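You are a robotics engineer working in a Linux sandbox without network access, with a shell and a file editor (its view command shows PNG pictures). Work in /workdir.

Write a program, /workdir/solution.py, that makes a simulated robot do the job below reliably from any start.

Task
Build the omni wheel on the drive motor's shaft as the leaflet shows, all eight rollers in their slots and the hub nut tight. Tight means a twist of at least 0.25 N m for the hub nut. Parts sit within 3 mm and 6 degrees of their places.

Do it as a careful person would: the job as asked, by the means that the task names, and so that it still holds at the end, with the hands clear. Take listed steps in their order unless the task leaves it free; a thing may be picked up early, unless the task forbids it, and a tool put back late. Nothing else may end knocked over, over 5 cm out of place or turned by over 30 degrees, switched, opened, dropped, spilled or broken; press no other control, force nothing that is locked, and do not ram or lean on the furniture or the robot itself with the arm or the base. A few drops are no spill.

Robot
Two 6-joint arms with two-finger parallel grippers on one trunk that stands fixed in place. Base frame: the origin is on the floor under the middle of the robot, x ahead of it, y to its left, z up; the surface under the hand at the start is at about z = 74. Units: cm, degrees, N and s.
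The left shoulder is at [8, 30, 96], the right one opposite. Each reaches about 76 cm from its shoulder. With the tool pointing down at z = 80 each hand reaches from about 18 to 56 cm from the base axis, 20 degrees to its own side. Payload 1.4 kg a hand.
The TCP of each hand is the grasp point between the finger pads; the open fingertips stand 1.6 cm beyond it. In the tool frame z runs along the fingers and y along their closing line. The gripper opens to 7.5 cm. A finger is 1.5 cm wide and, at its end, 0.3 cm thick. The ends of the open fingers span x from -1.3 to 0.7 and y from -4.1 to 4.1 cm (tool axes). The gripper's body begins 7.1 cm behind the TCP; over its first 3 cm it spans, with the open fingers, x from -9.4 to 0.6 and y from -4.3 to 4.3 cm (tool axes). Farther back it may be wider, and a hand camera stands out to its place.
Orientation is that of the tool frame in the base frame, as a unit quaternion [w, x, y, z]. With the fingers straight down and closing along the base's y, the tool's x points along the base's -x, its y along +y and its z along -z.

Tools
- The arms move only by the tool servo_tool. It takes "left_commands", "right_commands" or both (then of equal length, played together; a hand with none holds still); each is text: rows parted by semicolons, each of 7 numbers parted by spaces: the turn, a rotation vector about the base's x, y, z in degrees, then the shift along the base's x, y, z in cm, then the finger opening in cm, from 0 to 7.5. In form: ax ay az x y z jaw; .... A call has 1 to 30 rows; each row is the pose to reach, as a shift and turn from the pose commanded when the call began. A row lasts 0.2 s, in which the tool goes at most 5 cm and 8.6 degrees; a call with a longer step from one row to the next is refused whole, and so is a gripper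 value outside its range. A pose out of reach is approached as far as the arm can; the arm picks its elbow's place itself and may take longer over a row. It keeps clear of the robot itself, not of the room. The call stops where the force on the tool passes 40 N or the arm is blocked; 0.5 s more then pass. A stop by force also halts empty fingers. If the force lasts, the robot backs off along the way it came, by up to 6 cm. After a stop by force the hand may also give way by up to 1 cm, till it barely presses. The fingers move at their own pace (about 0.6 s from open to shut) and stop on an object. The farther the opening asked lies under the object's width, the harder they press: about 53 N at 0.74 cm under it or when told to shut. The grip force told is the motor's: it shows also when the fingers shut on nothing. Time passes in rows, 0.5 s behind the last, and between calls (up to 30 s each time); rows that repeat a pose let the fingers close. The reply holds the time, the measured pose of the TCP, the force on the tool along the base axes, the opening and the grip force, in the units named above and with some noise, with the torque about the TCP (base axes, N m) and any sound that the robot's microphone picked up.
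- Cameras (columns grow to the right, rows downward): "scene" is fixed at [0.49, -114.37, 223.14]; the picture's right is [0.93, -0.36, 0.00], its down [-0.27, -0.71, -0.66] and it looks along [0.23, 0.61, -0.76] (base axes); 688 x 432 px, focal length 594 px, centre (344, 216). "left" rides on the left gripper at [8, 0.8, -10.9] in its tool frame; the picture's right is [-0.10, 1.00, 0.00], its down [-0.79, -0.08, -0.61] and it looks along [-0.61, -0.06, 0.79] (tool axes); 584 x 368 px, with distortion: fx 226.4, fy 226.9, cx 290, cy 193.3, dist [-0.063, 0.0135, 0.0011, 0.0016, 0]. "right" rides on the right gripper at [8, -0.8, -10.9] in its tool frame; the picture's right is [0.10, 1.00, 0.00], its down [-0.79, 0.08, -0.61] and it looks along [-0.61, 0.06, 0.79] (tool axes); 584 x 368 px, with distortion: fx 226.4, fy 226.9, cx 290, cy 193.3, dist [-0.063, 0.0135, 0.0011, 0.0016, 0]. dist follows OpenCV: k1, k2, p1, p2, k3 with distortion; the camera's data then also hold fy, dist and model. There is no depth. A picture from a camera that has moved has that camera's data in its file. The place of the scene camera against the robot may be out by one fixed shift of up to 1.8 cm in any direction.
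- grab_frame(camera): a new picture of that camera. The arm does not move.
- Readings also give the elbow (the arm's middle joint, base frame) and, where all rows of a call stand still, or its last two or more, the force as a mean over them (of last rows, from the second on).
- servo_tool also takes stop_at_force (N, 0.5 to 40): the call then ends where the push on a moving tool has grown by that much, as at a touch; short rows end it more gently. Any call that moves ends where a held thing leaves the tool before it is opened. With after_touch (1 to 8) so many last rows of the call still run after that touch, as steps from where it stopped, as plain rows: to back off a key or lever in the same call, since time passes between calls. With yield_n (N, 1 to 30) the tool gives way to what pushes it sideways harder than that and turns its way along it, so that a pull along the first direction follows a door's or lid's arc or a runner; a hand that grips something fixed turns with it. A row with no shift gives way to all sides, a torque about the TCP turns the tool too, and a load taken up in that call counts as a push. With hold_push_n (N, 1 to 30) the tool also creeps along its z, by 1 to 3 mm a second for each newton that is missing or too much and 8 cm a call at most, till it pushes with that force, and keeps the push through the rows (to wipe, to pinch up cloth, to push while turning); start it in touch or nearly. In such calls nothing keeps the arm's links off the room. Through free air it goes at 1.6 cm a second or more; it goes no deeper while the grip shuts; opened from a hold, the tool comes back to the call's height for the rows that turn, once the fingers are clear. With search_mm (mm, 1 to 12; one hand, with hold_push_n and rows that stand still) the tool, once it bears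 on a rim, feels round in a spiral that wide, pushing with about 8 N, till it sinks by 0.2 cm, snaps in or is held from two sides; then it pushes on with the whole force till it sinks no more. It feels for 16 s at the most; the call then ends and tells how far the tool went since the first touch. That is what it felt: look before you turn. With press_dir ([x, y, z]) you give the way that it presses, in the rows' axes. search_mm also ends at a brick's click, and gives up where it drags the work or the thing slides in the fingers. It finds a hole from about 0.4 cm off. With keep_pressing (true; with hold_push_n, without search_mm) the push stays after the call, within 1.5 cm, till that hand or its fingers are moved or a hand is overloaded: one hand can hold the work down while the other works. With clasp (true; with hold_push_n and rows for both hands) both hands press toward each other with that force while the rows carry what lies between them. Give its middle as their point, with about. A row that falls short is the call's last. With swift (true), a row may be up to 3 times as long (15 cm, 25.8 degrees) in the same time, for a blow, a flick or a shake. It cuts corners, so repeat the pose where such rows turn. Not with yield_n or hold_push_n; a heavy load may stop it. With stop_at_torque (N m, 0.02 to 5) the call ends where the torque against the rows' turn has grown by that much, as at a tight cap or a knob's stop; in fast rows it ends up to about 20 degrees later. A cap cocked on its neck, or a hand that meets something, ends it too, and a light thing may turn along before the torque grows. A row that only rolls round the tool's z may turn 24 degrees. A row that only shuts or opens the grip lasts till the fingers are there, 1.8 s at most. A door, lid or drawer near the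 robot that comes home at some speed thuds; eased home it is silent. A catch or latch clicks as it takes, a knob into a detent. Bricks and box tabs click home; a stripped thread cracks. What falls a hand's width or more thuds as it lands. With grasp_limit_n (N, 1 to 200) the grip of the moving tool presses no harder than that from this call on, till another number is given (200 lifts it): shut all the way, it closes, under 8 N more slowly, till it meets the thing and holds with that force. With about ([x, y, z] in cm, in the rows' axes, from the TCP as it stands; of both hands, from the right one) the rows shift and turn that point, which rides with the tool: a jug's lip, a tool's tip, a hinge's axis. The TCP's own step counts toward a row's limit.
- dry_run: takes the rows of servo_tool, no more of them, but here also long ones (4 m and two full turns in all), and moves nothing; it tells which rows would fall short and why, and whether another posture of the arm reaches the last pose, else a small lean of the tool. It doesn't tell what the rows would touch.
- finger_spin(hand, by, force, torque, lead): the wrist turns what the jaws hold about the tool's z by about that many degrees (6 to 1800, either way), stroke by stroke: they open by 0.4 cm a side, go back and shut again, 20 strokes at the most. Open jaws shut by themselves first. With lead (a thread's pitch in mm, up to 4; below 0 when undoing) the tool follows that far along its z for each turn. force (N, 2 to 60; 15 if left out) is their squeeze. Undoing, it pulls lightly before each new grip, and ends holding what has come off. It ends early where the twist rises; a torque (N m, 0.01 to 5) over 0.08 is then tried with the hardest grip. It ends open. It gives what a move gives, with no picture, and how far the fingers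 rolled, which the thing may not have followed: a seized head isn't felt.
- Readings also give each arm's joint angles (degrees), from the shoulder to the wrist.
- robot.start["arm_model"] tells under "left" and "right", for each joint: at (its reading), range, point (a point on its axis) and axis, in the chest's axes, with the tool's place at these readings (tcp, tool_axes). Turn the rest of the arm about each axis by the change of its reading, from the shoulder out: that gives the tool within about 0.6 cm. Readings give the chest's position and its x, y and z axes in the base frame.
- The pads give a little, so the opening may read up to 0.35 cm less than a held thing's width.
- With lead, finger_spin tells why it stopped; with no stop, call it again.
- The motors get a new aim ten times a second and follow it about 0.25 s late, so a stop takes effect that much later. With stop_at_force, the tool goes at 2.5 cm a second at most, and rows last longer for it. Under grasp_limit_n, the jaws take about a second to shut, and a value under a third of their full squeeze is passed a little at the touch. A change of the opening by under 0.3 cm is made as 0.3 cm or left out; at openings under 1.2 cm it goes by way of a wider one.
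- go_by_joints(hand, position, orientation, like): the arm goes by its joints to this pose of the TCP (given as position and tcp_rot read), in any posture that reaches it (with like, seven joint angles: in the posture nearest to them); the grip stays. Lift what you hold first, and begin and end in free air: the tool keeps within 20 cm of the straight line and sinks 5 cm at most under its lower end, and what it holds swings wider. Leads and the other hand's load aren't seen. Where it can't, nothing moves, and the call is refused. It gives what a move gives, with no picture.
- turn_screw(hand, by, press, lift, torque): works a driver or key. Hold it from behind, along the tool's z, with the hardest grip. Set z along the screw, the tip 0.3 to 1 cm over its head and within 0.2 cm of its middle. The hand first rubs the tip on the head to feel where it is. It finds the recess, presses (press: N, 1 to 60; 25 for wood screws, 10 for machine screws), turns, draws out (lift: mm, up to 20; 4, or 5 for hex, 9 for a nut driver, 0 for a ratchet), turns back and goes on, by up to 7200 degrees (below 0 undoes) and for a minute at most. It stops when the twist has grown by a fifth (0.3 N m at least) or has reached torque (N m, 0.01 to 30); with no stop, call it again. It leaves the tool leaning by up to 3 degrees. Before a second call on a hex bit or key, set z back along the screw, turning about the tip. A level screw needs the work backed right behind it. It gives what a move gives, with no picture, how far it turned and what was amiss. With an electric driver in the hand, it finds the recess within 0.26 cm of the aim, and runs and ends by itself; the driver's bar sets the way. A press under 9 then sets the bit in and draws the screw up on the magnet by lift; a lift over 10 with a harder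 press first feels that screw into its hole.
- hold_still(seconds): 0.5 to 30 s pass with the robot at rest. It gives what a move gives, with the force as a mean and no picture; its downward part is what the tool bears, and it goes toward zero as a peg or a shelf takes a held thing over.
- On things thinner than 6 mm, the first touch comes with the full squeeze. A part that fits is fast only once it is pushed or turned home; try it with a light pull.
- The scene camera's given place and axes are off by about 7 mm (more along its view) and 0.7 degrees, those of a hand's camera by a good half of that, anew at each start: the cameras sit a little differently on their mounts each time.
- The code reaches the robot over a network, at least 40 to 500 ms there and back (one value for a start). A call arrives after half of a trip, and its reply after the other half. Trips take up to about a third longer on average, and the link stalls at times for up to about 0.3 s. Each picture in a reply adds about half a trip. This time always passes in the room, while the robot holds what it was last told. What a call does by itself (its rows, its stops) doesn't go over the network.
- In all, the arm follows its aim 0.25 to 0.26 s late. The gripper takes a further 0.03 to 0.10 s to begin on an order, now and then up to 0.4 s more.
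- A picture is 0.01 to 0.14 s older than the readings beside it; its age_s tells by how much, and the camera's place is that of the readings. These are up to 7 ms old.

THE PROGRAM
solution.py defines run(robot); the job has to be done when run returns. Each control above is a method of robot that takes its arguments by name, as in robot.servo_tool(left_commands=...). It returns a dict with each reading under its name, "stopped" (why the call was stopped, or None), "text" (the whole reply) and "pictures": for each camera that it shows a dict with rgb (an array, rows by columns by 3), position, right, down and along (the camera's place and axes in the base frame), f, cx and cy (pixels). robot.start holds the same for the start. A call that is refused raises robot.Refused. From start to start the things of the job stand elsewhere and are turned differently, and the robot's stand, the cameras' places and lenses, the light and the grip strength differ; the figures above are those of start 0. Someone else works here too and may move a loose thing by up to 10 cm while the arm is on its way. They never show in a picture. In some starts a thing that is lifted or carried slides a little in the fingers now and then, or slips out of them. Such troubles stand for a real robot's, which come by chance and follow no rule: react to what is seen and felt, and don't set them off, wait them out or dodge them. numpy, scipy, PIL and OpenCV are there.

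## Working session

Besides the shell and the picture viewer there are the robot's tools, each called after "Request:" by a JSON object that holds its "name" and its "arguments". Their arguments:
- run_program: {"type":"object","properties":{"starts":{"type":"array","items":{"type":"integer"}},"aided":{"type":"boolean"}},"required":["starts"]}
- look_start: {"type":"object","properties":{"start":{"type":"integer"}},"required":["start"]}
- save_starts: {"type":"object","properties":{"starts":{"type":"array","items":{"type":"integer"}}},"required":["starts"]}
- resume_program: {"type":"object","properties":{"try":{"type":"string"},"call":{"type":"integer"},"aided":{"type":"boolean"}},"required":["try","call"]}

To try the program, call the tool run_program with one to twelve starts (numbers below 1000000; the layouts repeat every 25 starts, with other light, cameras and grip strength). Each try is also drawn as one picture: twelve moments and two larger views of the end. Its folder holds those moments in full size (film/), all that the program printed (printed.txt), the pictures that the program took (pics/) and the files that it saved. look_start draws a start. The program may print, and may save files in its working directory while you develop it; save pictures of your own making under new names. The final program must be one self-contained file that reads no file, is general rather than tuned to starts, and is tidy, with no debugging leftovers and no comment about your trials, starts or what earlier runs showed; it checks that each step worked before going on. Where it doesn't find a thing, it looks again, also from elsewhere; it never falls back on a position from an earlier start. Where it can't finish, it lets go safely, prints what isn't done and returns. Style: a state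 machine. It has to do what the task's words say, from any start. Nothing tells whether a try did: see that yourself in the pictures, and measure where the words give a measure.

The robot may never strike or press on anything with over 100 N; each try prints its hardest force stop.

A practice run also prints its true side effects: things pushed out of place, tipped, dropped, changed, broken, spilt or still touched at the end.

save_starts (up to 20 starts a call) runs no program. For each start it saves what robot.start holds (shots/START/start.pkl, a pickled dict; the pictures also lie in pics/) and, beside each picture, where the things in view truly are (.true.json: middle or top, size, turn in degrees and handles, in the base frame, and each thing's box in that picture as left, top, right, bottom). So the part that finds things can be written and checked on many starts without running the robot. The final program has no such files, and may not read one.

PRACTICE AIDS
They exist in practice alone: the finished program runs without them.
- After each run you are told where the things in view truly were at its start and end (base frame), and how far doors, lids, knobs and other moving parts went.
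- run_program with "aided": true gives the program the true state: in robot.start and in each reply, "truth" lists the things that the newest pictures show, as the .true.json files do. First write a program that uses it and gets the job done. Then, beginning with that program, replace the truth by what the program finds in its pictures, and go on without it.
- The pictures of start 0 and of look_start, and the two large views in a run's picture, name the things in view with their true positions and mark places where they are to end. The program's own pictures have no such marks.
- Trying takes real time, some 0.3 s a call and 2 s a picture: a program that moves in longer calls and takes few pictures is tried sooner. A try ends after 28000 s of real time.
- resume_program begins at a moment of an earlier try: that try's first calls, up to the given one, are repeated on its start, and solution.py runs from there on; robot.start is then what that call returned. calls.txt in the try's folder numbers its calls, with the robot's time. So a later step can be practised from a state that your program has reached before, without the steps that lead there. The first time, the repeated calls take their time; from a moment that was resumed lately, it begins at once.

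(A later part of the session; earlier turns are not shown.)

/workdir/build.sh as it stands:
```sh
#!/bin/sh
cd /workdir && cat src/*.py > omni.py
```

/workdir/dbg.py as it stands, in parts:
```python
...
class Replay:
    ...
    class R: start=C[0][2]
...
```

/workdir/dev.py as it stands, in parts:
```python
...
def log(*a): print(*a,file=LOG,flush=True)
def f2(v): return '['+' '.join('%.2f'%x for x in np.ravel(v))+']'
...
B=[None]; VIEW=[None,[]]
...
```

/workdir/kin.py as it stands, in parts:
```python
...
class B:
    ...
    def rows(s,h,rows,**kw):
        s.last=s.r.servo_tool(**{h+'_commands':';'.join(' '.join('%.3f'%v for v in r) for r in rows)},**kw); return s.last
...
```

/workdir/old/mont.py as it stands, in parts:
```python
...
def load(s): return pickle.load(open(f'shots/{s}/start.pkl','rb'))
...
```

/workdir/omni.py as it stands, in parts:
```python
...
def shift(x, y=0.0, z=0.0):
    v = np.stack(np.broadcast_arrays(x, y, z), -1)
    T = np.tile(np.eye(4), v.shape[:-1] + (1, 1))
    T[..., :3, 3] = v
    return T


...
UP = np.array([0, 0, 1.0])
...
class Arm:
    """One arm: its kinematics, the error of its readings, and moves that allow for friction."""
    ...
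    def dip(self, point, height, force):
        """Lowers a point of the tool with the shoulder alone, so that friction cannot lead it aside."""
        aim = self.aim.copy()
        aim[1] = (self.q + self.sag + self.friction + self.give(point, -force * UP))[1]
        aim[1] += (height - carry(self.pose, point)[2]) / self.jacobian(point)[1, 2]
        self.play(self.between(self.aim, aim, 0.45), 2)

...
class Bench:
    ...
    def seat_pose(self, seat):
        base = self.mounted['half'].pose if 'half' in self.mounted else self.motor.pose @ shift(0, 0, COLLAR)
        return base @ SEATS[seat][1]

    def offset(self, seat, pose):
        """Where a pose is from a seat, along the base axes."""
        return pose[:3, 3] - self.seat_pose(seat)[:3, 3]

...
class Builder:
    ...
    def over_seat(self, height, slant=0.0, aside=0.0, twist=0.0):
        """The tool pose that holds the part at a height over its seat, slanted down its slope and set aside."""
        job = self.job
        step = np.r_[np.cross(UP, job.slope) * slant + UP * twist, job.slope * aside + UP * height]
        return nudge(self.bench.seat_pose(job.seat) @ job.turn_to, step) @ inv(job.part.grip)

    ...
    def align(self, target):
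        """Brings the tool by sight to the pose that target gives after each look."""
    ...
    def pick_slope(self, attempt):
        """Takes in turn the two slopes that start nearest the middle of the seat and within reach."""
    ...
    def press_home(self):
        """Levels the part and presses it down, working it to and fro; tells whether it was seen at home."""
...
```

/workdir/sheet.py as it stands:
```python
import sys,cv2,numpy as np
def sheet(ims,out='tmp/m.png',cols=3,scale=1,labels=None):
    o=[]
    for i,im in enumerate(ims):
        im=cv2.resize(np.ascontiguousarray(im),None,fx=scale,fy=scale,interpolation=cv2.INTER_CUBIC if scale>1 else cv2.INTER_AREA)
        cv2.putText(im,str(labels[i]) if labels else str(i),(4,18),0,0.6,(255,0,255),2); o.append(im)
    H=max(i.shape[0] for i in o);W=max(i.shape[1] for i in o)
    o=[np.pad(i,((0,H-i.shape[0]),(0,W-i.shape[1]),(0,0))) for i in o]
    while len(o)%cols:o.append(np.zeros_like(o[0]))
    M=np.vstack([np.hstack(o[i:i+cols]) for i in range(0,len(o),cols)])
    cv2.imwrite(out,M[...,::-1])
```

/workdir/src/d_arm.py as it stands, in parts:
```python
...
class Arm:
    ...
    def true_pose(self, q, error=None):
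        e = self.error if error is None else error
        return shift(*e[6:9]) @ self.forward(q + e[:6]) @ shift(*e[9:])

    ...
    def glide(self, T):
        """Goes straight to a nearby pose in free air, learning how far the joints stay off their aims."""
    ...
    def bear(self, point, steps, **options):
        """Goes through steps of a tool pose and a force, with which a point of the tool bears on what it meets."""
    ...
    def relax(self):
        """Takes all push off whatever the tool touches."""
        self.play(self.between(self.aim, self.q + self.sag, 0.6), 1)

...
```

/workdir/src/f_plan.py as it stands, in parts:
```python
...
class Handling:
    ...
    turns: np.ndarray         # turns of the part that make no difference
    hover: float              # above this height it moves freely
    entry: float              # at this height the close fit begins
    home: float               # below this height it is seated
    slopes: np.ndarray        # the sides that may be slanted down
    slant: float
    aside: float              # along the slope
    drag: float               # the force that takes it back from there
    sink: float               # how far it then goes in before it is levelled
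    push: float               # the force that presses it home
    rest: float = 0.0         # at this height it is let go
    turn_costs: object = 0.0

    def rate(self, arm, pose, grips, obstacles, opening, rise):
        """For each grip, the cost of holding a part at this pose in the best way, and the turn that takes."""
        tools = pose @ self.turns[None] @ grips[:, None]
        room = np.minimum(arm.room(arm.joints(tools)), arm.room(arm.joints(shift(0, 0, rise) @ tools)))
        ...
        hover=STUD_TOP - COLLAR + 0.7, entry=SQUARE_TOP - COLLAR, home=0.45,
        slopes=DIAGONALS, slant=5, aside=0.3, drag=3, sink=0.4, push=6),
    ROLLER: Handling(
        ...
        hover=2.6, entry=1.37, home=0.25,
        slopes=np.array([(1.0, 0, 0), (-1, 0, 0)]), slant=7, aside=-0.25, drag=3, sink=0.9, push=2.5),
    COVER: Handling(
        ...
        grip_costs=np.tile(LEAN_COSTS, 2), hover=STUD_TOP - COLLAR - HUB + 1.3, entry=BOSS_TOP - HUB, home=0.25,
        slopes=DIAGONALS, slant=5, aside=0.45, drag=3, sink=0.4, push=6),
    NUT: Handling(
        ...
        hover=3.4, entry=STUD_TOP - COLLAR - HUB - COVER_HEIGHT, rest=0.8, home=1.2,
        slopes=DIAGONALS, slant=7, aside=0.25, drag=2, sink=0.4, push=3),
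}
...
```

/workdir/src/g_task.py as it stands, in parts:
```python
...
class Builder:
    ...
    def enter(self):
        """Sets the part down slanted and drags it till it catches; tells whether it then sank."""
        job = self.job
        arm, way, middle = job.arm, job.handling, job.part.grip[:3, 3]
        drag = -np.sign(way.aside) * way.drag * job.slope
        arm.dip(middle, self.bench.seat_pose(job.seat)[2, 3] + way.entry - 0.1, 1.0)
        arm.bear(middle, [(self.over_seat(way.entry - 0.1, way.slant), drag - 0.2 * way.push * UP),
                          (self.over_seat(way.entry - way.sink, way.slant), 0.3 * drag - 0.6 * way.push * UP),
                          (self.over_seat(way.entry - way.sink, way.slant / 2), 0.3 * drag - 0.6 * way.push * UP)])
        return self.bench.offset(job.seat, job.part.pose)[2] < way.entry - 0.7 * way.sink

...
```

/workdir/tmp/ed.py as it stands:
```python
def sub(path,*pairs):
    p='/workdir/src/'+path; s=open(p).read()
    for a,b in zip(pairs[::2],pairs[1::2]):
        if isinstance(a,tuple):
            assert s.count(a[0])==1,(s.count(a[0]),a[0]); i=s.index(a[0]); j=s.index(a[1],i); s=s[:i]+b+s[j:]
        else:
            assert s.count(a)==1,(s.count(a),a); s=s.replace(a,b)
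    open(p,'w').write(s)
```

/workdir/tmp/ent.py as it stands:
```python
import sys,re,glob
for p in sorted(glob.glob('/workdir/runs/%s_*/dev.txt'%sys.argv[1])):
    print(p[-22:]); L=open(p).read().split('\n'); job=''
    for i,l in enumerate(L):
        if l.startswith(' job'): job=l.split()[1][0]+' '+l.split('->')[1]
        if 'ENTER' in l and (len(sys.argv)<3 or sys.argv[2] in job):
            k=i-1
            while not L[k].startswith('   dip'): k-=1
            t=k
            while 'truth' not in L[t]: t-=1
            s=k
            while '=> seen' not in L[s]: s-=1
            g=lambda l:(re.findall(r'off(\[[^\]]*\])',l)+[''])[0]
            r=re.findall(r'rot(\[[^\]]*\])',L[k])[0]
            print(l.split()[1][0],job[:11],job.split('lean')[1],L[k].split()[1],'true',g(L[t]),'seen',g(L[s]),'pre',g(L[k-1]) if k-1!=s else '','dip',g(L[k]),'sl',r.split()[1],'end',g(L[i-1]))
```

```bash
cd /workdir; python3 tmp/ent.py 035 nut; python3 tmp/ent.py 032 nut
```

```text
ns/035_start12/dev.txt
T r  nut cost  35 roll 0 351 true [0.00 0.00 2.39] seen [-0.17 -0.11 2.41] pre  dip [-0.34 -0.29 1.01] sl -4.67 end [-0.24 -0.19 0.65]
ns/035_start14/dev.txt
F r  nut cost  20 roll 0 335 true [-0.10 -0.30 2.49] seen [-0.14 -0.20 2.49] pre  dip [-0.30 -0.32 1.79] sl -4.05 end [0.53 0.65 1.91]
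F r  nut cost  20 roll 0 341 true [-0.10 0.40 2.69] seen [-0.10 0.35 2.66] pre  dip [-0.20 0.32 1.92] sl -4.75 end [0.51 -0.42 1.96]
F r  nut cost  20 roll 0 356 true [-0.10 -0.40 2.59] seen [-0.14 -0.31 2.60] pre  dip [0.07 -0.17 1.87] sl -5.17 end [0.54 0.47 1.93]
T r  nut cost  20 roll 0 362 true [0.00 0.30 2.59] seen [-0.01 0.23 2.54] pre  dip [-0.28 -0.07 1.24] sl -4.14 end [-0.20 -0.17 0.86]
ns/035_start15/dev.txt
T r  nut cost  35 roll 0 416 true [-0.20 -0.20 2.49] seen [-0.23 -0.20 2.42] pre  dip [-0.42 -0.16 1.61] sl -4.70 end [-0.31 -0.11 0.65]
ns/035_start19/dev.txt
F r  nut cost  25 roll 0 383 true [-0.30 -0.20 2.49] seen [-0.22 -0.15 2.43] pre  dip [-0.23 -0.13 1.68] sl -5.64 end [0.29 0.37 1.79]
T r  nut cost  25 roll 0 392 true [-0.10 0.50 2.69] seen [-0.09 0.36 2.71] pre  dip [-0.22 0.24 1.84] sl -4.47 end [-0.17 -0.19 0.83]
ns/035_start20/dev.txt
T r  nut cost  30 roll 0 361 true [-0.20 -0.20 2.59] seen [-0.16 -0.12 2.50] pre  dip [-0.30 -0.30 1.69] sl -5.14 end [0.18 0.14 1.53]
T r  nut cost  30 roll 0 377 true [0.30 -0.20 2.59] seen [0.19 -0.15 2.59] pre  dip [0.07 -0.28 1.55] sl 4.77 end [-0.28 0.05 0.81]
ns/035_start21/dev.txt
F r  nut cost  25 roll 0 351 true [-0.10 -0.20 2.49] seen [-0.13 -0.13 2.45] pre  dip [-0.18 -0.24 1.80] sl -4.89 end [0.32 0.41 1.95]
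F r  nut cost  25 roll 0 362 true [0.00 0.30 2.49] seen [-0.01 0.31 2.47] pre  dip [0.10 0.21 1.91] sl -5.58 end [0.74 -0.58 2.02]
F r  nut cost  25 roll 0 372 true [-0.20 -0.40 2.59] seen [-0.22 -0.32 2.57] pre [-0.22 -0.32 2.57] dip [-0.21 -0.33 1.82] sl -4.74 end [0.67 0.57 2.00]
F r  nut cost  25 roll 0 378 true [-0.10 0.30 2.59] seen [-0.07 0.27 2.56] pre  dip [-0.16 0.22 1.98] sl -4.98 end [0.78 -0.46 2.02]
T r  nut cost  25 roll 0 384 true [-0.20 -0.20 2.49] seen [-0.23 -0.07 2.50] pre  dip [-0.26 -0.08 1.78] sl -4.88 end [-0.03 0.10 0.83]
ns/035_start22/dev.txt
T r  nut cost  30 roll 0 379 true [-0.20 -0.30 2.49] seen [-0.15 -0.15 2.46] pre  dip [-0.18 -0.25 1.58] sl -4.83 end [0.08 0.52 1.64]
T r  nut cost  30 roll 0 394 true [-0.30 0.30 2.59] seen [-0.07 0.28 2.48] pre  dip [0.08 0.36 1.57] sl -5.50 end [0.44 -0.54 1.62]
T r  nut cost  30 roll 0 411 true [-0.20 -0.40 2.69] seen [-0.15 -0.26 2.67] pre  dip [-0.40 -0.43 1.55] sl -4.52 end [0.18 0.51 1.64]
T r  nut cost  30 roll 0 422 true [-0.20 0.50 2.39] seen [-0.07 0.45 2.35] pre  dip [0.10 0.58 1.70] sl -5.42 end [0.43 -0.43 1.67]
T r  nut cost  30 roll 0 434 true [-0.50 -0.20 2.59] seen [-0.34 -0.10 2.50] pre  dip [-0.30 -0.26 1.86] sl -5.06 end [0.23 0.36 1.61]
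T r  nut cost  30 roll 0 455 true [0.00 0.20 2.99] seen [-0.01 0.19 2.91] pre [-0.04 0.16 2.86] dip [-0.14 0.08 1.83] sl -4.63 end [-0.12 -0.14 0.87]
ns/035_start24/dev.txt
T r  nut cost  15 roll 0 362 true [-0.01 -0.20 2.89] seen [-0.02 -0.13 2.89] pre  dip [-0.31 -0.12 1.72] sl -5.10 end [-0.08 0.03 1.02]
uns/032_start2/dev.txt
F l  nut cost  20 roll 0 462 true [0.20 0.30 2.49] seen [0.03 0.18 2.51] pre  dip [-0.06 0.31 1.91] sl -5.00 end [0.68 -0.31 2.01]
F l  nut cost  20 roll 0 472 true [0.20 -0.30 2.39] seen [-0.02 -0.29 2.45] pre  dip [-0.05 -0.21 2.05] sl -4.89 end [0.61 0.25 2.09]
T l  nut cost  20 roll 0 478 true [0.10 0.00 2.39] seen [-0.11 -0.07 2.48] pre  dip [-0.37 0.03 1.18] sl -3.84 end [-0.23 -0.03 0.98]
uns/032_start3/dev.txt
T l  nut cost  15 roll 0 499 true [-0.10 0.00 2.39] seen [-0.23 -0.08 2.45] pre [-0.23 -0.08 2.45] dip [-0.23 -0.00 0.95] sl -4.35 end [-0.14 -0.00 0.91]
uns/032_start4/dev.txt
T l  nut cost  15 roll 0 474 true [0.00 0.20 2.29] seen [-0.08 0.13 2.32] pre  dip [-0.16 0.09 1.83] sl -4.79 end [-0.14 -0.09 1.01]
uns/032_start8/dev.txt
F r  nut cost  35 roll 0 461 true [0.00 0.00 2.79] seen [-0.13 -0.09 2.74] pre  dip [-0.09 -0.02 1.80] sl -5.72 end [0.11 0.45 1.78]
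F r  nut cost  35 roll 0 471 true [0.70 0.00 2.49] seen [0.30 -0.14 2.53] pre  dip [0.31 -0.03 1.96] sl 4.34 end [0.30 0.14 1.96]
T r  nut cost  35 roll 0 483 true [0.10 -0.10 2.39] seen [-0.10 -0.17 2.43] pre  dip [-0.29 -0.20 1.72] sl -5.03 end [-0.30 -0.08 0.75]
```

```bash
cd /workdir; f=runs/035_start22/dev.txt; n=$(grep -n "job .* hub nut" $f | tail -1 | cut -d: -f1); sed -n "$((n+14)),$((n+75))p" $f | cut -c1-150
```

```text
   fit 366 hub nut q0.98 n37 e26 b0.08 [-0.02 0.10 0.33 -0.12 -0.12 0.11] 
CARRY @366 t=749
   sweep 367 off[-0.50 0.21 4.31] rot[0.04 0.35 0.81] f[-3.4, -2.5, -2.5] w4.56 tw0.02
   truth [53.9, 0.4, 90.2] yaw -104.0 tilt 0 off[-0.60 0.40 4.59]
   fit 368 hub nut q0.83 n35 e25 b-0.12 [-0.12 -0.34 -0.96 -0.03 0.02 0.02] 
   fit 368 slotted half q0.77 n481 e234 b0.21 [0.02 -0.14 -0.11 0.12 -0.22 -0.26] 
   => seen off[-0.65 0.45 4.60] rot[-0.09 0.15 -0.05] f[-3.4, -2.5, -2.5] w4.56 tw0.02
SEAT @368 t=754
   glide 369 off[-0.25 -0.13 2.23] rot[5.30 -4.82 0.17] f[1.9, 1.7, 0.8] w4.56 tw0.00
   truth [54.4, -0.4, 87.7] yaw -104.0 tilt 7 off[-0.10 -0.40 2.09]
   fit 370 hub nut q0.79 n33 e19 b-0.05 [-0.19 0.27 -0.39 0.02 0.01 -0.01] 
   fit 370 slotted half q0.72 n499 e227 b0.34 [-0.03 -0.14 0.14 -0.18 0.19 0.24] 
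   => seen off[-0.03 -0.30 1.98] rot[5.12 -4.43 -0.38] f[1.9, 1.7, 0.8] w4.56 tw0.00
   glide 371 off[-0.21 -0.11 2.19] rot[5.20 -4.97 0.10] f[3.0, 1.7, -0.2] w4.56 tw-0.02
   trim 375 off[-0.14 -0.12 2.35] rot[5.16 -5.28 0.28] f[-0.1, -0.7, -1.7] w4.56 tw0.02
   truth [54.2, -0.3, 87.9] yaw -103.0 tilt 8 off[-0.30 -0.30 2.29]
   fit 376 hub nut q0.71 n36 e16 b-0.13 [0.03 -0.20 0.17 0.02 -0.00 0.00] 
   fit 376 slotted half q0.73 n490 e219 b0.35 [0.16 -0.13 -0.04 0.09 0.09 0.10] 
   => seen off[-0.19 -0.20 2.26] rot[5.04 -5.35 0.50] f[-0.1, -0.7, -1.7] w4.56 tw0.02
   trim 377 off[-0.13 -0.16 2.46] rot[5.12 -5.48 0.52] f[0.5, 0.5, -1.7] w4.56 tw0.03
   truth [54.3, -0.3, 88.1] yaw -103.0 tilt 8 off[-0.20 -0.30 2.49]
   fit 378 hub nut q0.68 n35 e16 b-0.15 [0.51 0.10 -1.05 -0.01 0.01 0.01] 
   fit 378 slotted half q0.73 n496 e225 b0.33 [-0.01 0.02 -0.08 0.00 -0.00 0.00] 
   => seen off[-0.15 -0.15 2.46] rot[5.59 -5.43 -0.47] f[0.5, 0.5, -1.7] w4.56 tw0.03
   dip 379 off[-0.18 -0.25 1.58] rot[4.94 -4.83 -0.45] f[-2.5, -1.4, -1.0] w4.56 tw-0.03
   bear 380 off[0.08 0.52 1.64] rot[3.57 -3.12 0.03] f[-3.0, -1.4, 0.5] w4.56 tw0.05
   ENTER True
   bear 381 off[0.14 0.34 1.43] rot[1.07 -0.56 0.07] f[-3.7, -1.4, 4.0] w4.56 tw0.03
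   truth [54.7, 0.4, 87.6] yaw -103.0 tilt 2 off[0.20 0.40 1.99]
   fit 382 hub nut q0.86 n37 e19 b-0.09 [-0.45 -0.17 1.66 0.02 -0.01 -0.03] 
   fit 382 slotted half q0.73 n501 e228 b0.23 [0.03 0.30 0.04 -0.13 -0.17 -0.50] 
   => seen off[0.26 0.51 1.89] rot[0.59 -1.01 1.69] f[-3.7, -1.4, 4.0] w4.56 tw0.03
   PRESS False
   relax 383 off[0.36 0.57 2.14] rot[0.70 -1.23 1.75] f[1.1, 0.5, 2.3] w4.56 tw0.01
   glide 384 off[0.27 0.49 2.60] rot[0.54 -1.13 1.71] f[-1.5, -1.0, -1.3] w4.56 tw0.00
   glide 385 off[-0.26 0.38 2.22] rot[-4.48 -5.09 0.09] f[3.0, 1.2, -0.6] w4.56 tw0.07
   truth [54.2, 0.3, 87.6] yaw -105.0 tilt 6 off[-0.30 0.30 1.99]
   fit 386 hub nut q0.81 n35 e23 b0.02 [-0.23 0.06 -0.17 0.02 -0.01 -0.01] 
   fit 386 slotted half q0.68 n466 e198 b0.39 [-0.20 -0.12 0.10 -0.08 0.11 0.35] 
   => seen off[-0.15 0.25 1.86] rot[-4.53 -4.90 -0.17] f[3.0, 1.2, -0.6] w4.56 tw0.07
   glide 387 off[-0.34 0.11 1.90] rot[-4.75 -4.62 -0.15] f[0.6, 1.3, -1.7] w4.56 tw0.02
   trim 389 off[-0.19 0.21 2.43] rot[-4.54 -5.00 -0.45] f[1.3, -0.3, -1.4] w4.56 tw0.00
   truth [54.1, 0.2, 88.1] yaw -105.0 tilt 6 off[-0.40 0.20 2.49]
   fit 390 hub nut q0.81 n34 e21 b-0.09 [0.05 -0.22 -0.19 0.03 -0.01 -0.00] 
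   fit 390 slotted half q0.70 n463 e210 b0.33 [0.06 -0.06 -0.11 0.09 0.05 0.05] 
   => seen off[-0.24 0.16 2.37] rot[-4.55 -5.15 -0.54] f[1.3, -0.3, -1.4] w4.56 tw0.00
   trim 392 off[-0.16 0.22 2.46] rot[-4.33 -5.43 -0.56] f[0.9, 2.0, -1.0] w4.56 tw0.05
   truth [54.2, 0.3, 88.2] yaw -105.0 tilt 6 off[-0.30 0.30 2.59]
   fit 393 hub nut q0.73 n35 e21 b-0.12 [0.29 -0.14 -0.37 0.03 0.01 -0.01] 
   fit 393 slotted half q0.71 n471 e211 b0.33 [-0.03 0.11 0.06 -0.08 -0.06 -0.03] 
   => seen off[-0.07 0.28 2.48] rot[-4.02 -5.65 -1.01] f[0.9, 2.0, -1.0] w4.56 tw0.05
   dip 394 off[0.08 0.36 1.57] rot[-4.21 -5.50 -1.02] f[-2.3, -2.2, 0.6] w4.56 tw-0.02
   bear 395 off[0.44 -0.54 1.62] rot[-3.25 -3.22 -0.98] f[-1.8, -2.8, 2.2] w4.56 tw-0.02
   ENTER True
   bear 396 off[0.39 -0.42 1.46] rot[-0.44 -0.78 -0.46] f[-2.7, -2.4, 5.3] w4.56 tw0.03
   truth [54.8, -0.6, 87.6] yaw -105.0 tilt 1 off[0.30 -0.60 1.99]
   fit 397 hub nut q0.82 n35 e22 b0.01 [0.36 0.27 -1.00 -0.10 0.00 0.03] 
   fit 397 slotted half q0.74 n503 e239 b0.26 [0.14 0.16 0.38 -0.08 0.20 -0.38] 
   => seen off[0.36 -0.61 1.88] rot[-0.22 -0.66 -1.85] f[-2.7, -2.4, 5.3] w4.56 tw0.03
   PRESS False
   relax 398 off[0.39 -0.59 2.14] rot[-0.16 -0.79 -1.86] f[0.9, -0.6, 1.0] w4.56 tw0.00
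   glide 399 off[0.36 -0.61 2.78] rot[-0.15 -0.80 -1.86] f[-1.6, -1.2, -0.9] w4.56 tw0.01
```

```bash
cd /workdir; grep -n -B12 -A34 "SETBACK" runs/035_start20/dev.txt | cut -c1-150; ls runs/035_start22/*seat.pkl runs/035_start21/*seat.pkl | tail -30 | xargs -n1 basename | tr '\n' ' '
cat > tmp/harness.py <<'E'
import sys; sys.path.insert(0,'/workdir')
import dev
from dev import *
def entry(b,dipf,down,drag,keep,h=0.1):
    job=b.job; arm,way,middle=job.arm,job.handling,job.part.grip[:3,3]
    drag=-np.sign(way.aside)*drag*job.slope
    arm.dip(middle,b.bench.seat_pose(job.seat)[2,3]+way.entry-h,dipf)
    push=max(0.6*way.push,down)
    arm.bear(middle,[(b.over_seat(way.entry-h,way.slant),drag-down*UP),
        (b.over_seat(way.entry-way.sink,way.slant),keep*drag-push*UP),
        (b.over_seat(way.entry-way.sink,way.slant/2),keep*drag-push*UP)])
    return b.bench.offset(job.seat,job.part.pose)[2]<way.entry-0.7*way.sink
def make(variants,rounds,entry=entry):
    def body(b):
        job=b.job; arm,way=job.arm,job.handling; R={v:'' for v in variants}
        log(' job',arm.name,'x -> nut lean 0 roll 0')
        for k in range(rounds):
            for v in variants:
                way.slant,way.aside=v[:2]
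                try:
                    b.pick_slope(k); b.align(b.poised); ok=entry(b,*v[2:]); log('   ENTER',ok,v)
                    ok=ok and b.press_home(); R[v]+='+' if ok else '-'
                except Setback: R[v]+='x'
                arm.relax(); arm.glide(shift(0,0,way.entry+0.65-b.bench.offset(job.seat,job.part.pose)[2])@arm.pose)
        for v in R: print(v,R[v])
    return body
E
cat > solution.py <<'E'
import sys; sys.path.insert(0,'/workdir/tmp')
from harness import *
V=[(7,.25,1,3,2.5,.3),(7,.25,1,2,1.5,.3),(7,.25,1,1.5,2,.3),(7,.1,1,3,1.5,.3),(11,.25,1,3,2.5,.3),(7,.25,2,5,3,.3)]
def run(robot): dev.run(robot,'/workdir/runs/035_start22/s0368_seat.pkl',make(V,8))
E
```

```text
544-   fit 329 hub nut q1.00 n56 e40 b0.39 [-0.18 0.54 -0.19 -0.59 0.22 0.46] 
545-   glide 330 f[-0.2, -0.7, 1.0] w6.47 tw0.06
546-   truth [44.5, -28.5, 74.9] yaw -179.0 tilt 0
547-   fit 331 hub nut q0.99 n54 e43 b0.21 [0.02 0.01 -0.50 -0.17 -0.19 0.08] 
548-   glide 332 f[-2.3, 1.7, 6.5] w6.47 tw-0.07
549-   trim 332 f[-2.3, 1.7, 6.5] w6.47 tw-0.07
550-   shut 333 f[-0.6, 0.6, 4.2] w4.58 tw0.00
551-   glide 334 f[0.6, 0.8, -1.6] w4.58 tw0.03
552-   truth [44.4, -28.7, 77.1] yaw -179.0 tilt 0
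553-   fit 335 hub nut q0.98 n35 e34 b0.01 [-0.26 0.08 0.52 -0.15 0.05 0.07] 
554-CARRY @335 t=622
555-    !! stopped 336 stopped in row 7 (right hand): the held thing left the tool; the commanded pose is now the measured one
556:** SETBACK 336 the hub nut slipped out of the fingers
557-RECOVER @336 t=624
558-   relax 337 f[-0.1, 0.0, -0.5] w0.00 tw0.01
559-   let_go 338 f[0.2, -0.9, -1.1] w0.81 tw-0.02
560-   glide 339 f[-0.1, -0.1, -1.2] w0.81 tw-0.01
561-CHOOSE @339 t=628
562-SEARCH @339 t=628
563-   sweep 340 f[-1.3, 0.0, 0.2] w0.81 tw0.01
564-   fit 341 hub nut q1.00 n36 e28 b0.17 [0.51 -0.16 17.50 -2.99 -6.88 -8.64] x3
565-   sweep 342 f[0.0, 0.2, 1.1] w0.81 tw0.04
566-   fit 343 hub nut q0.98 n51 e46 b0.19 [0.08 -0.16 -0.15 -0.64 -0.09 0.09] 
567-CHOOSE @343 t=633
568- job right hub nut [45.17 -26.65 74.06] -> nut cost 0.6 lean 30 roll 0
569-FETCH @343 t=633
570-   sweep 344 f[0.0, -1.1, 1.4] w6.37 tw0.00
571-   truth [47.3, -25.5, 74.9] yaw -174.0 tilt 0
572-   fit 345 hub nut q1.00 n54 e42 b0.24 [0.04 0.19 0.79 -0.05 0.14 0.27] 
573-   glide 346 f[-0.8, 0.8, 1.7] w6.37 tw-0.01
574-   truth [47.3, -25.5, 74.9] yaw -174.0 tilt 0
575-   fit 347 hub nut q1.00 n53 e40 b0.09 [0.11 -0.05 -0.50 -0.16 -0.08 0.04] 
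576-   glide 348 f[0.0, 0.6, 1.0] w6.37 tw0.01
577-   trim 348 f[0.0, 0.6, 1.0] w6.37 tw0.01
578-   shut 349 f[-0.5, -0.3, 1.8] w4.58 tw-0.02
579-   glide 350 f[0.2, 0.7, -2.1] w4.58 tw0.02
580-   truth [46.9, -25.5, 77.2] yaw -174.0 tilt 0
581-   fit 351 hub nut q0.98 n36 e28 b-0.01 [0.63 0.10 -0.67 -0.16 -0.04 0.03] 
582-CARRY @351 t=644
583-   sweep 352 off[-0.57 0.32 4.10] rot[-0.45 0.25 0.47] f[-0.6, -3.4, -1.6] w4.58 tw0.05
584-   truth [43.3, 15.3, 89.9] yaw -135.0 tilt 2 off[-1.20 0.30 4.29]
585-   fit 353 hub nut q0.97 n32 e34 b-0.22 [-0.24 0.00 0.21 -0.04 -0.07 0.05] 
586-   fit 353 slotted half q0.87 n496 e271 b0.23 [-0.17 0.03 -0.12 0.64 0.03 -0.15] 
587-   => seen off[-1.26 0.19 4.30] rot[-0.53 0.21 0.80] f[-0.6, -3.4, -1.6] w4.58 tw0.05
588-SEAT @353 t=648
589-   glide 354 off[-0.20 -0.34 2.11] rot[4.58 -4.82 -0.21] f[2.3, 2.7, -0.1] w4.58 tw-0.01
590-   truth [44.8, 14.9, 87.6] yaw -136.0 tilt 5 off[0.30 -0.10 1.99]
s0071_seat.pkl s0102_seat.pkl s0126_seat.pkl s0153_seat.pkl s0184_seat.pkl s0215_seat.pkl s0243_seat.pkl s0269_seat.pkl s0295_seat.pkl s0321_seat.pkl s0345_seat.pkl s0068_seat.pkl s0096_seat.pkl s0125_seat.pkl s0155_seat.pkl s0184_seat.pkl s0212_seat.pkl s0242_seat.pkl s0268_seat.pkl s0293_seat.pkl s0338_seat.pkl s0368_seat.pkl 
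```

Request:
{"name": "resume_program", "arguments": {"try": "035_start22", "call": 368, "aided": true}}

```text
start 22: the program ran to its end; ended at 1879 s after 600 calls; force stops 0; side effects: ow nut is still touched; picture: runs/036_start22/film.png
truly, at the start (base frame, cm): slotted wheel half middle [54.4, 17.5, 75.4], turned -147.0 degrees; wheel cover middle [52.1, -17.9, 74.9], turned -115.0 degrees; roller middle [40.2, 33.8, 76.1], turned -66.0 degrees; roller middle [44.4, 35.7, 76.1], turned -66.0 degrees; roller middle [48.6, 37.6, 76.1], turned -66.0 degrees; roller middle [52.8, 39.5, 76.1], turned -66.0 degrees; roller middle [52.6, -35.4, 76.1], turned -114.0 degrees; roller middle [56.8, -37.3, 76.1], turned -114.0 degrees; roller middle [61.0, -39.2, 76.1], turned -114.0 degrees; roller middle [65.2, -41.1, 76.1], turned -114.0 degrees; hub nut middle [34.3, -30.2, 74.9], turned -56.0 degrees; roller cradle middle [46.6, 36.7, 75.1], turned -66.0 degrees; roller cradle middle [58.9, -38.2, 75.1], turned -114.0 degrees
truly, at the end (base frame, cm): slotted wheel half middle [54.5, 0.0, 83.2], turned 180.0 degrees; wheel cover middle [54.5, 0.0, 83.9], turned -90.0 degrees; roller middle [58.8, 4.2, 82.6], turned -45.0 degrees; roller middle [48.5, 0.0, 82.6], turned -90.0 degrees; roller middle [54.6, 6.0, 82.6], turned 0.0 degrees; roller middle [50.2, 4.2, 82.6], turned -135.0 degrees; roller middle [50.3, -4.2, 82.6], turned -45.0 degrees; roller middle [58.8, -4.3, 82.6], turned -135.0 degrees; roller middle [54.5, -6.0, 82.6], turned 180.0 degrees; roller middle [60.6, 0.0, 82.6], turned -90.0 degrees; hub nut middle [55.3, -0.4, 87.8], turned -105.0 degrees; wheel leaflet middle [88.3, -9.5, 87.3], turned -96.0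 degrees; roller cradle middle [46.3, 36.6, 75.1], turned -66.0 degrees; roller cradle middle [58.9, -38.2, 75.1], turned -114.0 degrees
(7, 0.25, 1, 3, 2.5, 0.3) ++++++-+
(7, 0.25, 1, 2, 1.5, 0.3) ++--++--
(7, 0.25, 1, 1.5, 2, 0.3) ++---+--
(7, 0.1, 1, 3, 1.5, 0.3) ++--++--
(11, 0.25, 1, 3, 2.5, 0.3) ++++++-+
(7, 0.25, 2, 5, 3, 0.3) +-+++---
half:0/0/0 roller:0/0/0 cover:0/0/0 nut:0/0/29 real 483 s
```

```bash
cd /workdir; cat > tmp/ent2.py <<'E'
import sys,re,glob
for p in sorted(glob.glob('/workdir/runs/%s_*/dev.txt'%sys.argv[1])):
    L=open(p).read().split('\n'); out=[]
    for i,l in enumerate(L):
        if 'ENTER' in l:
            k=i-1
            while not L[k].startswith('   dip'): k-=1
            t=k
            while 'truth' not in L[t]: t-=1
            s=k
            while '=> seen' not in L[s]: s-=1
            g=lambda l:(re.findall(r'off(\[[^\]]*\])',l)+[''])[0]
            j=i+1; ok='-'
            while j<len(L) and 'ENTER' not in L[j]:
                if 'PRESS True' in L[j]: ok='+'
                j+=1
            out.append((l.split(None,2)[-1],ok,L[k].split()[1],'true',g(L[t]),'seen',g(L[s]),'dip',g(L[k]),'end',g(L[i-1])))
    for o in sorted(out,key=lambda o:o[0]): print(*o)
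E
python3 tmp/ent2.py 036
```

```text
(11, 0.25, 1, 3, 2.5, 0.3) + 440 true [0.00 -0.20 2.79] seen [0.08 -0.07 2.78] dip [-0.19 -0.11 1.60] end [-0.18 0.04 0.65]
(11, 0.25, 1, 3, 2.5, 0.3) + 504 true [-0.10 0.50 2.39] seen [-0.17 0.38 2.38] dip [-0.29 0.26 1.71] end [-0.25 -0.11 0.70]
(11, 0.25, 1, 3, 2.5, 0.3) + 562 true [-0.10 -0.30 2.59] seen [-0.15 -0.19 2.58] dip [-0.09 -0.19 1.68] end [-0.27 0.05 0.66]
(11, 0.25, 1, 3, 2.5, 0.3) + 649 true [-0.10 0.30 2.69] seen [-0.11 0.20 2.62] dip [-0.21 0.05 1.52] end [-0.12 -0.04 0.79]
(11, 0.25, 1, 3, 2.5, 0.3) + 724 true [-0.20 -0.20 2.79] seen [-0.13 0.00 2.69] dip [-0.30 -0.12 1.60] end [-0.22 0.23 0.65]
(11, 0.25, 1, 3, 2.5, 0.3) + 806 true [-0.10 0.40 2.59] seen [-0.25 0.21 2.46] dip [-0.41 -0.03 1.37] end [-0.24 -0.10 0.92]
(11, 0.25, 1, 3, 2.5, 0.3) - 857 true [0.20 -0.10 2.79] seen [-0.03 -0.02 2.66] dip [-0.11 -0.14 1.73] end [0.11 0.25 1.69]
(11, 0.25, 1, 3, 2.5, 0.3) + 957 true [-0.10 0.50 2.89] seen [-0.03 0.38 2.84] dip [-0.18 0.25 1.84] end [-0.09 -0.10 1.06]
(7, 0.1, 1, 3, 1.5, 0.3) + 418 true [0.00 -0.20 2.49] seen [-0.09 -0.08 2.47] dip [-0.26 -0.12 1.21] end [-0.26 0.05 0.56]
(7, 0.1, 1, 3, 1.5, 0.3) + 496 true [0.10 0.20 2.69] seen [-0.03 0.07 2.68] dip [-0.28 -0.04 1.83] end [-0.42 -0.21 0.62]
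(7, 0.1, 1, 3, 1.5, 0.3) - 548 true [0.00 0.00 2.49] seen [-0.08 0.09 2.49] dip [-0.14 -0.02 1.70] end [0.09 0.26 1.66]
(7, 0.1, 1, 3, 1.5, 0.3) - 630 true [0.00 0.30 2.79] seen [-0.09 0.20 2.74] dip [-0.12 0.13 1.83] end [0.21 -0.21 1.81]
(7, 0.1, 1, 3, 1.5, 0.3) + 709 true [0.10 -0.00 2.69] seen [-0.05 0.06 2.61] dip [-0.21 -0.10 1.35] end [-0.25 0.03 0.64]
(7, 0.1, 1, 3, 1.5, 0.3) + 786 true [0.10 0.30 2.69] seen [0.17 0.18 2.59] dip [-0.03 0.01 1.75] end [-0.07 -0.05 0.74]
(7, 0.1, 1, 3, 1.5, 0.3) - 848 true [0.30 -0.10 2.79] seen [-0.02 -0.09 2.72] dip [-0.10 -0.27 1.68] end [0.08 0.13 1.68]
(7, 0.1, 1, 3, 1.5, 0.3) - 935 true [-0.30 0.20 2.59] seen [0.17 0.10 2.43] dip [0.00 0.14 1.77] end [0.28 -0.01 1.04]
(7, 0.25, 1, 1.5, 2, 0.3) + 401 true [-0.20 -0.30 2.79] seen [-0.07 -0.12 2.74] dip [-0.25 -0.29 1.76] end [-0.05 0.04 0.77]
(7, 0.25, 1, 1.5, 2, 0.3) + 486 true [-0.10 0.30 2.79] seen [-0.20 0.17 2.79] dip [-0.39 0.09 1.64] end [-0.28 -0.16 0.74]
(7, 0.25, 1, 1.5, 2, 0.3) - 542 true [0.10 -0.20 2.49] seen [-0.02 -0.14 2.47] dip [-0.17 -0.25 1.70] end [0.20 0.40 1.75]
(7, 0.25, 1, 1.5, 2, 0.3) - 616 true [0.00 0.30 2.69] seen [-0.08 0.24 2.62] dip [0.08 0.25 1.90] end [0.58 -0.49 1.95]
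(7, 0.25, 1, 1.5, 2, 0.3) - 703 true [0.10 -0.30 2.79] seen [-0.01 -0.16 2.73] dip [-0.16 -0.19 1.71] end [0.07 0.55 1.76]
(7, 0.25, 1, 1.5, 2, 0.3) + 773 true [-0.10 0.20 2.59] seen [-0.14 0.11 2.57] dip [-0.29 0.16 1.64] end [-0.15 -0.16 0.77]
(7, 0.25, 1, 1.5, 2, 0.3) - 842 true [0.20 -0.20 2.69] seen [-0.13 -0.16 2.65] dip [-0.25 -0.26 1.69] end [0.11 0.55 1.81]
(7, 0.25, 1, 1.5, 2, 0.3) - 921 true [-0.90 0.40 2.89] seen [-0.22 0.24 2.72] dip [-0.36 0.09 1.66] end [0.37 -0.52 1.99]
(7, 0.25, 1, 2, 1.5, 0.3) + 390 true [-0.10 -0.20 2.89] seen [0.00 -0.05 2.85] dip [-0.07 -0.09 1.34] end [-0.15 0.08 0.81]
(7, 0.25, 1, 2, 1.5, 0.3) + 474 true [-0.10 0.20 2.59] seen [-0.15 0.12 2.60] dip [-0.14 0.05 1.91] end [-0.22 -0.18 0.82]
(7, 0.25, 1, 2, 1.5, 0.3) - 532 true [0.10 -0.10 2.79] seen [-0.10 0.01 2.73] dip [-0.10 -0.01 1.78] end [0.26 0.36 1.72]
(7, 0.25, 1, 2, 1.5, 0.3) - 606 true [-0.20 0.30 2.69] seen [-0.28 0.22 2.64] dip [-0.24 0.25 1.64] end [0.28 -0.49 1.68]
(7, 0.25, 1, 2, 1.5, 0.3) + 693 true [0.00 -0.20 2.79] seen [-0.13 -0.13 2.75] dip [-0.26 -0.36 1.68] end [-0.42 0.04 0.73]
(7, 0.25, 1, 2, 1.5, 0.3) + 760 true [-0.10 0.40 2.49] seen [-0.15 0.26 2.45] dip [-0.33 -0.02 1.36] end [-0.21 -0.10 0.72]
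(7, 0.25, 1, 2, 1.5, 0.3) - 833 true [0.10 -0.20 2.59] seen [-0.13 -0.14 2.49] dip [-0.21 -0.31 1.70] end [0.11 0.33 1.75]
(7, 0.25, 1, 2, 1.5, 0.3) - 915 true [-1.30 0.40 2.69] seen [-0.41 0.33 2.51] dip [-0.21 0.16 1.43] end [0.17 -0.31 1.69]
(7, 0.25, 1, 3, 2.5, 0.3) + 376 true [-0.20 -0.20 2.49] seen [-0.12 -0.05 2.39] dip [-0.14 -0.06 1.80] end [-0.12 0.10 0.58]
(7, 0.25, 1, 3, 2.5, 0.3) + 463 true [-0.20 0.40 2.79] seen [-0.14 0.30 2.70] dip [-0.23 0.17 1.82] end [-0.10 -0.17 0.74]
(7, 0.25, 1, 3, 2.5, 0.3) + 520 true [0.00 -0.10 2.59] seen [-0.20 -0.05 2.56] dip [-0.39 -0.07 1.27] end [-0.37 0.07 0.64]
(7, 0.25, 1, 3, 2.5, 0.3) + 587 true [0.00 0.00 0.79] seen [-0.28 -0.03 0.78] dip [-0.29 -0.05 0.53] end [-0.18 -0.21 0.45]
(7, 0.25, 1, 3, 2.5, 0.3) + 681 true [0.00 -0.20 2.39] seen [-0.11 -0.07 2.39] dip [-0.15 -0.10 1.65] end [-0.28 0.03 0.66]
(7, 0.25, 1, 3, 2.5, 0.3) + 750 true [-0.30 0.30 2.69] seen [-0.24 0.27 2.57] dip [-0.33 0.18 1.64] end [-0.20 -0.15 0.53]
(7, 0.25, 1, 3, 2.5, 0.3) - 827 true [0.10 -0.20 2.49] seen [-0.18 -0.18 2.39] dip [-0.31 -0.25 1.67] end [0.10 0.61 1.72]
(7, 0.25, 1, 3, 2.5, 0.3) + 888 true [-0.30 0.50 2.79] seen [-0.34 0.40 2.68] dip [-0.36 0.18 1.59] end [-0.13 -0.05 0.67]
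(7, 0.25, 2, 5, 3, 0.3) + 450 true [-0.10 -0.10 2.39] seen [-0.13 -0.06 2.38] dip [-0.20 -0.09 1.25] end [-0.26 0.02 0.51]
(7, 0.25, 2, 5, 3, 0.3) - 514 true [0.10 0.40 2.59] seen [-0.13 0.26 2.55] dip [-0.19 0.13 1.71] end [0.50 -0.34 1.68]
(7, 0.25, 2, 5, 3, 0.3) + 574 true [-0.10 -0.20 2.49] seen [-0.15 -0.16 2.51] dip [-0.22 -0.15 1.60] end [-0.37 0.02 0.48]
(7, 0.25, 2, 5, 3, 0.3) + 663 true [0.00 0.30 2.79] seen [-0.06 0.24 2.73] dip [-0.22 -0.10 1.12] end [-0.11 -0.05 0.72]
(7, 0.25, 2, 5, 3, 0.3) + 739 true [-0.20 -0.20 2.79] seen [-0.16 -0.11 2.71] dip [-0.26 -0.11 1.58] end [-0.26 0.10 0.40]
(7, 0.25, 2, 5, 3, 0.3) - 819 true [0.00 0.40 2.39] seen [-0.19 0.31 2.33] dip [-0.17 0.33 1.79] end [0.50 -0.75 1.79]
(7, 0.25, 2, 5, 3, 0.3) - 868 true [0.30 -0.10 2.79] seen [-0.11 -0.07 2.71] dip [-0.21 -0.16 1.91] end [0.19 0.64 1.79]
(7, 0.25, 2, 5, 3, 0.3) - 965 true [0.10 0.30 2.69] seen [-0.06 0.23 2.67] dip [-0.01 0.19 1.90] end [0.57 -0.42 1.84]
```

```bash
cd /workdir; grep -n "fit 8[2-9][0-9] hub\|fit 9[0-3][0-9] hub" runs/036_start22/dev.txt | cut -c1-100 | awk 'NR%3==0' | head -20; grep -n -B14 -A3 "dip 915" runs/036_start22/dev.txt | cut -c1-150; python3 - <<'E'
import sys; sys.path.insert(0,'/workdir')
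import cv2,pickle,numpy as np
from sheet import sheet
run='/workdir/runs/036_start22'; C=pickle.load(open(run+'/calls.pkl','rb')); ims=[]
for n in(375,914):
    import os
    while not os.path.exists('%s/v%04d.jpg'%(run,n)): n-=1
    ov=cv2.imread('%s/v%04d.jpg'%(run,n))[...,::-1]
    p=list(C[n-368][2]['pictures'].values())[0]['rgb']
    raw=cv2.resize(cv2.convertScaleAbs(p,alpha=1.6),None,fx=2,fy=2,interpolation=cv2.INTER_CUBIC)
    for im in(raw,ov): ims.append(cv2.resize(im[240:540,400:780],None,fx=1.6,fy=1.6,interpolation=cv2.INTER_CUBIC))
sheet(ims,out='/workdir/tmp/m.png',cols=2,scale=1)
E
```

```text
805:   fit 826 hub nut q0.74 n39 e15 b-0.44 [0.08 2.72 0.20 0.32 0.01 -0.11] x26
826:   fit 838 hub nut q0.55 n41 e12 b-0.62 [0.02 0.34 -0.46 -0.25 0.00 -0.02] x26
842:   fit 847 hub nut q0.48 n41 e6 b-0.40 [-0.15 -0.17 -0.16 -0.02 -0.00 0.01] 
854:   fit 853 hub nut q0.64 n40 e13 b-0.44 [-0.13 2.35 0.50 0.39 0.01 -0.07] x26
870:   fit 862 hub nut q0.84 n23 e17 b0.08 [-0.02 -1.28 0.05 -0.05 -0.01 0.05] 
887:   fit 873 hub nut q0.55 n39 e12 b-0.36 [-0.16 0.34 0.14 -0.04 0.00 -0.01] 
900:   fit 881 hub nut q0.66 n39 e12 b-0.42 [0.00 2.25 -0.36 -0.23 0.01 -0.04] 
916:   fit 893 hub nut q0.83 n24 e5 b0.03 [-0.69 -1.60 0.33 -0.13 -0.01 0.05] 
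934:   fit 901 hub nut q0.70 n39 e12 b-0.11 [-0.41 -1.80 0.53 0.07 -0.00 0.01] 
947:   fit 908 hub nut q0.82 n25 e12 b0.47 [0.39 1.38 -0.22 -0.31 0.00 -0.02] 
974:   fit 928 hub nut q0.84 n23 e17 b0.49 [0.22 0.34 -0.31 -0.29 0.04 0.04] 
937-   glide 902 off[-0.11 0.15 2.56] rot[-4.48 -5.65 -0.31] f[-1.3, -1.0, -0.4] w4.56 tw0.01
938-   trim 902 off[-0.11 0.15 2.56] rot[-4.48 -5.65 -0.31] f[-1.3, -1.0, -0.4] w4.56 tw0.01
939-   truth [53.9, 0.3, 88.2] yaw -104.0 tilt 8 off[-0.60 0.30 2.59]
940-   fit 903 hub nut q0.60 n38 e4 b0.13 [-0.33 -1.49 0.30 -0.01 -0.00 0.05] 
941-   fit 903 hub nut q0.80 n39 e20 b0.36 [-0.27 2.48 0.11 0.76 -0.03 -0.07] x26
942-   fit 903 slotted half q0.59 n356 e104 b0.11 [0.00 -0.11 0.07 0.07 -0.01 0.06] 
943-   => seen off[0.59 0.15 2.43] rot[-4.80 -3.08 -0.14] f[-1.3, -1.0, -0.4] w4.56 tw0.01
944-   glide 904 off[-0.18 0.40 2.64] rot[-4.41 -5.77 -0.08] f[1.7, 2.8, -0.9] w4.56 tw0.03
945-   trim 907 off[-0.11 0.30 2.73] rot[-4.53 -5.88 -0.06] f[1.2, 2.3, -1.0] w4.56 tw0.02
946-   truth [53.2, 0.4, 88.3] yaw -104.0 tilt 11 off[-1.30 0.40 2.69]
947-   fit 908 hub nut q0.82 n25 e12 b0.47 [0.39 1.38 -0.22 -0.31 0.00 -0.02] 
948-   fit 908 slotted half q0.57 n313 e90 b0.01 [0.02 -0.10 -0.30 -0.00 -0.03 0.20] 
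949-   => seen off[-0.41 0.33 2.51] rot[-4.18 -4.40 0.06] f[1.2, 2.3, -1.0] w4.56 tw0.02
950-   trim 914 off[-0.06 0.25 2.57] rot[-2.63 -6.01 -0.34] f[1.1, 1.4, -1.6] w4.56 tw0.02
951:   dip 915 off[-0.21 0.16 1.43] rot[-3.12 -5.53 -0.25] f[0.4, 0.5, 1.0] w4.56 tw0.00
952-   bear 916 off[0.17 -0.31 1.69] rot[-2.68 -2.74 -0.51] f[0.1, 0.2, 0.9] w4.56 tw0.01
953-   ENTER False (7, 0.25, 1, 2, 1.5, 0.3)
954-   relax 917 off[0.22 -0.27 1.73] rot[-2.63 -2.79 -0.52] f[0.5, 0.7, -0.7] w4.56 tw0.01
```

View /workdir/tmp/m.png

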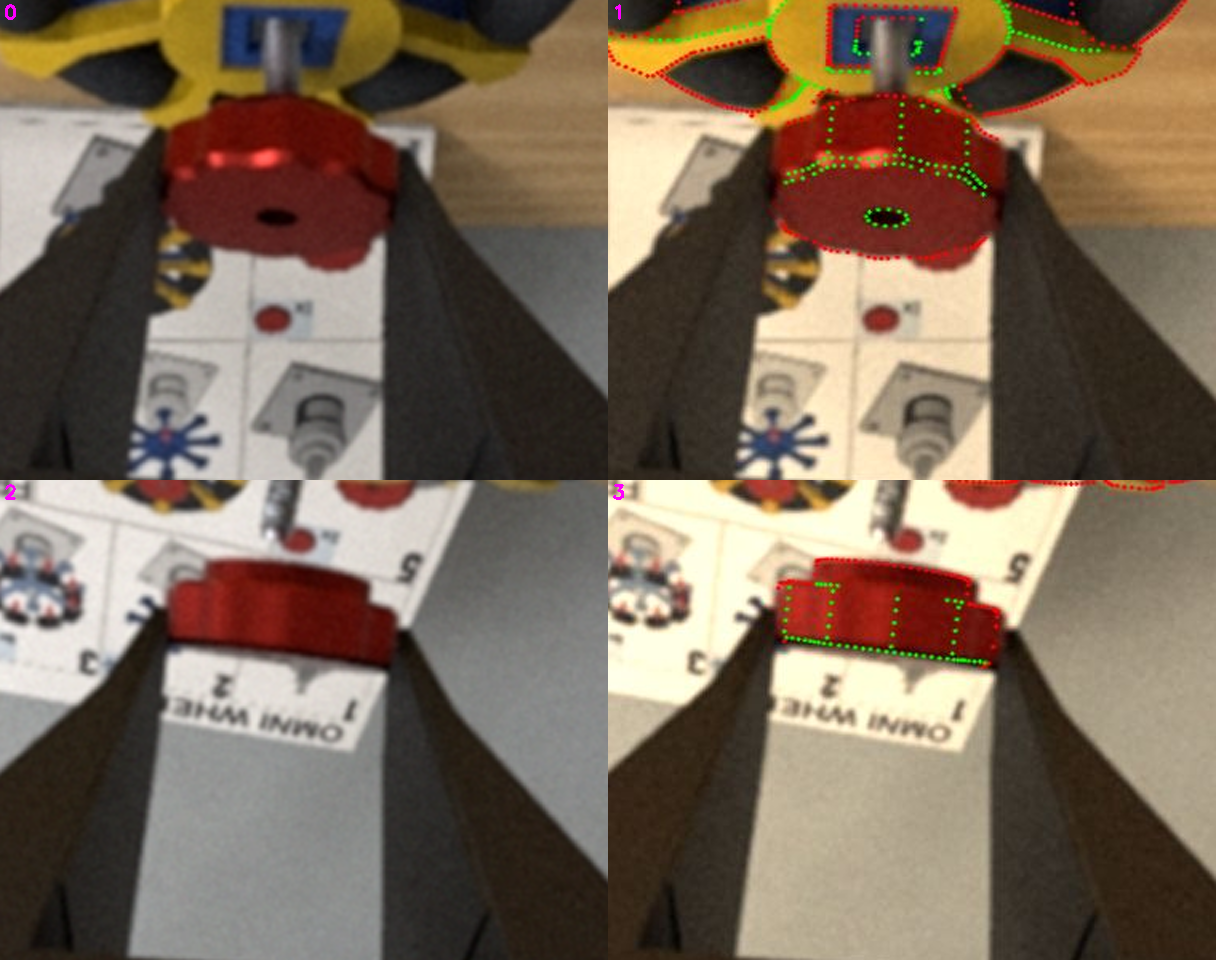

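```bash
cd /workdir; cat > tmp/e1.py <<'E'
from ed import sub
sub('g_task.py',"drag - 0.2 * way.push * UP","drag - way.weight * UP")
sub('f_plan.py',"""    sink: float  ""","""    weight: float             # the force that keeps it down meanwhile
    sink: float  """,
"aside=0.3, drag=3, sink","aside=0.3, drag=3, weight=1.5, sink",
"aside=-0.25, drag=3, sink","aside=-0.25, drag=3, weight=0.5,\n        sink",
"aside=0.45, drag=3, sink","aside=0.45, drag=3, weight=1.5, sink",
"slant=7, aside=0.25, drag=2, sink=0.4, push=3","slant=9, aside=0.25, drag=2.5, weight=3, sink=0.4, push=4.5")
E
cd tmp && python3 e1.py; cd ..; ./build.sh
cat >> dev.py <<'E'
def drops(want,seed=0):
    """opens the fingers during carries; want(part name, drops so far of that part, rng) tells whether"""
    orig=Arm.play; done=Counter(); rng=np.random.default_rng(seed)
    def play(arm,aims,rest=0,**o):
        if STATE.get('state')=='carry' and arm.held and len(aims)>4 and B[0].job is not STATE.get('job'):
            STATE['job']=B[0].job; part=arm.held
            if want(part.shape.name,done[id(part)],rng):
                done[id(part)]+=1; k=int(rng.integers(2,min(len(aims),20))); robot=arm.robot
                class R:
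                    def servo_tool(s,**kw):
                        key=arm.name+'_commands'; rows=kw[key].split(';')
                        for j in range(len(rows)-6,len(rows)-4): rows[j]=rows[j].rsplit(' ',1)[0]+' %.2f'%min(arm.held_width+1.2,7.5)
                        log('** DROP',part.shape.name,f2(arm.true_pose(aims[k-2])[:3,3])); return robot.servo_tool(**{key:';'.join(rows)})
                arm.robot=R(); B[0].setbacks-=1
                try: return orig(arm,aims[:k+1],4)
                finally: arm.robot=robot
        return orig(arm,aims,rest,**o)
    Arm.play=play
E
cat > solution.py <<'E'
import sys
sys.path.insert(0,'/workdir')
import dev
def run(robot):
    dev.drops(lambda name,n,rng: n<2 and rng.random()<(0.4 if name=='roller' else 0.8), int(abs(robot.start['left_position'][0])*100))
    dev.run(robot)
E
```

```text
(no output)
```

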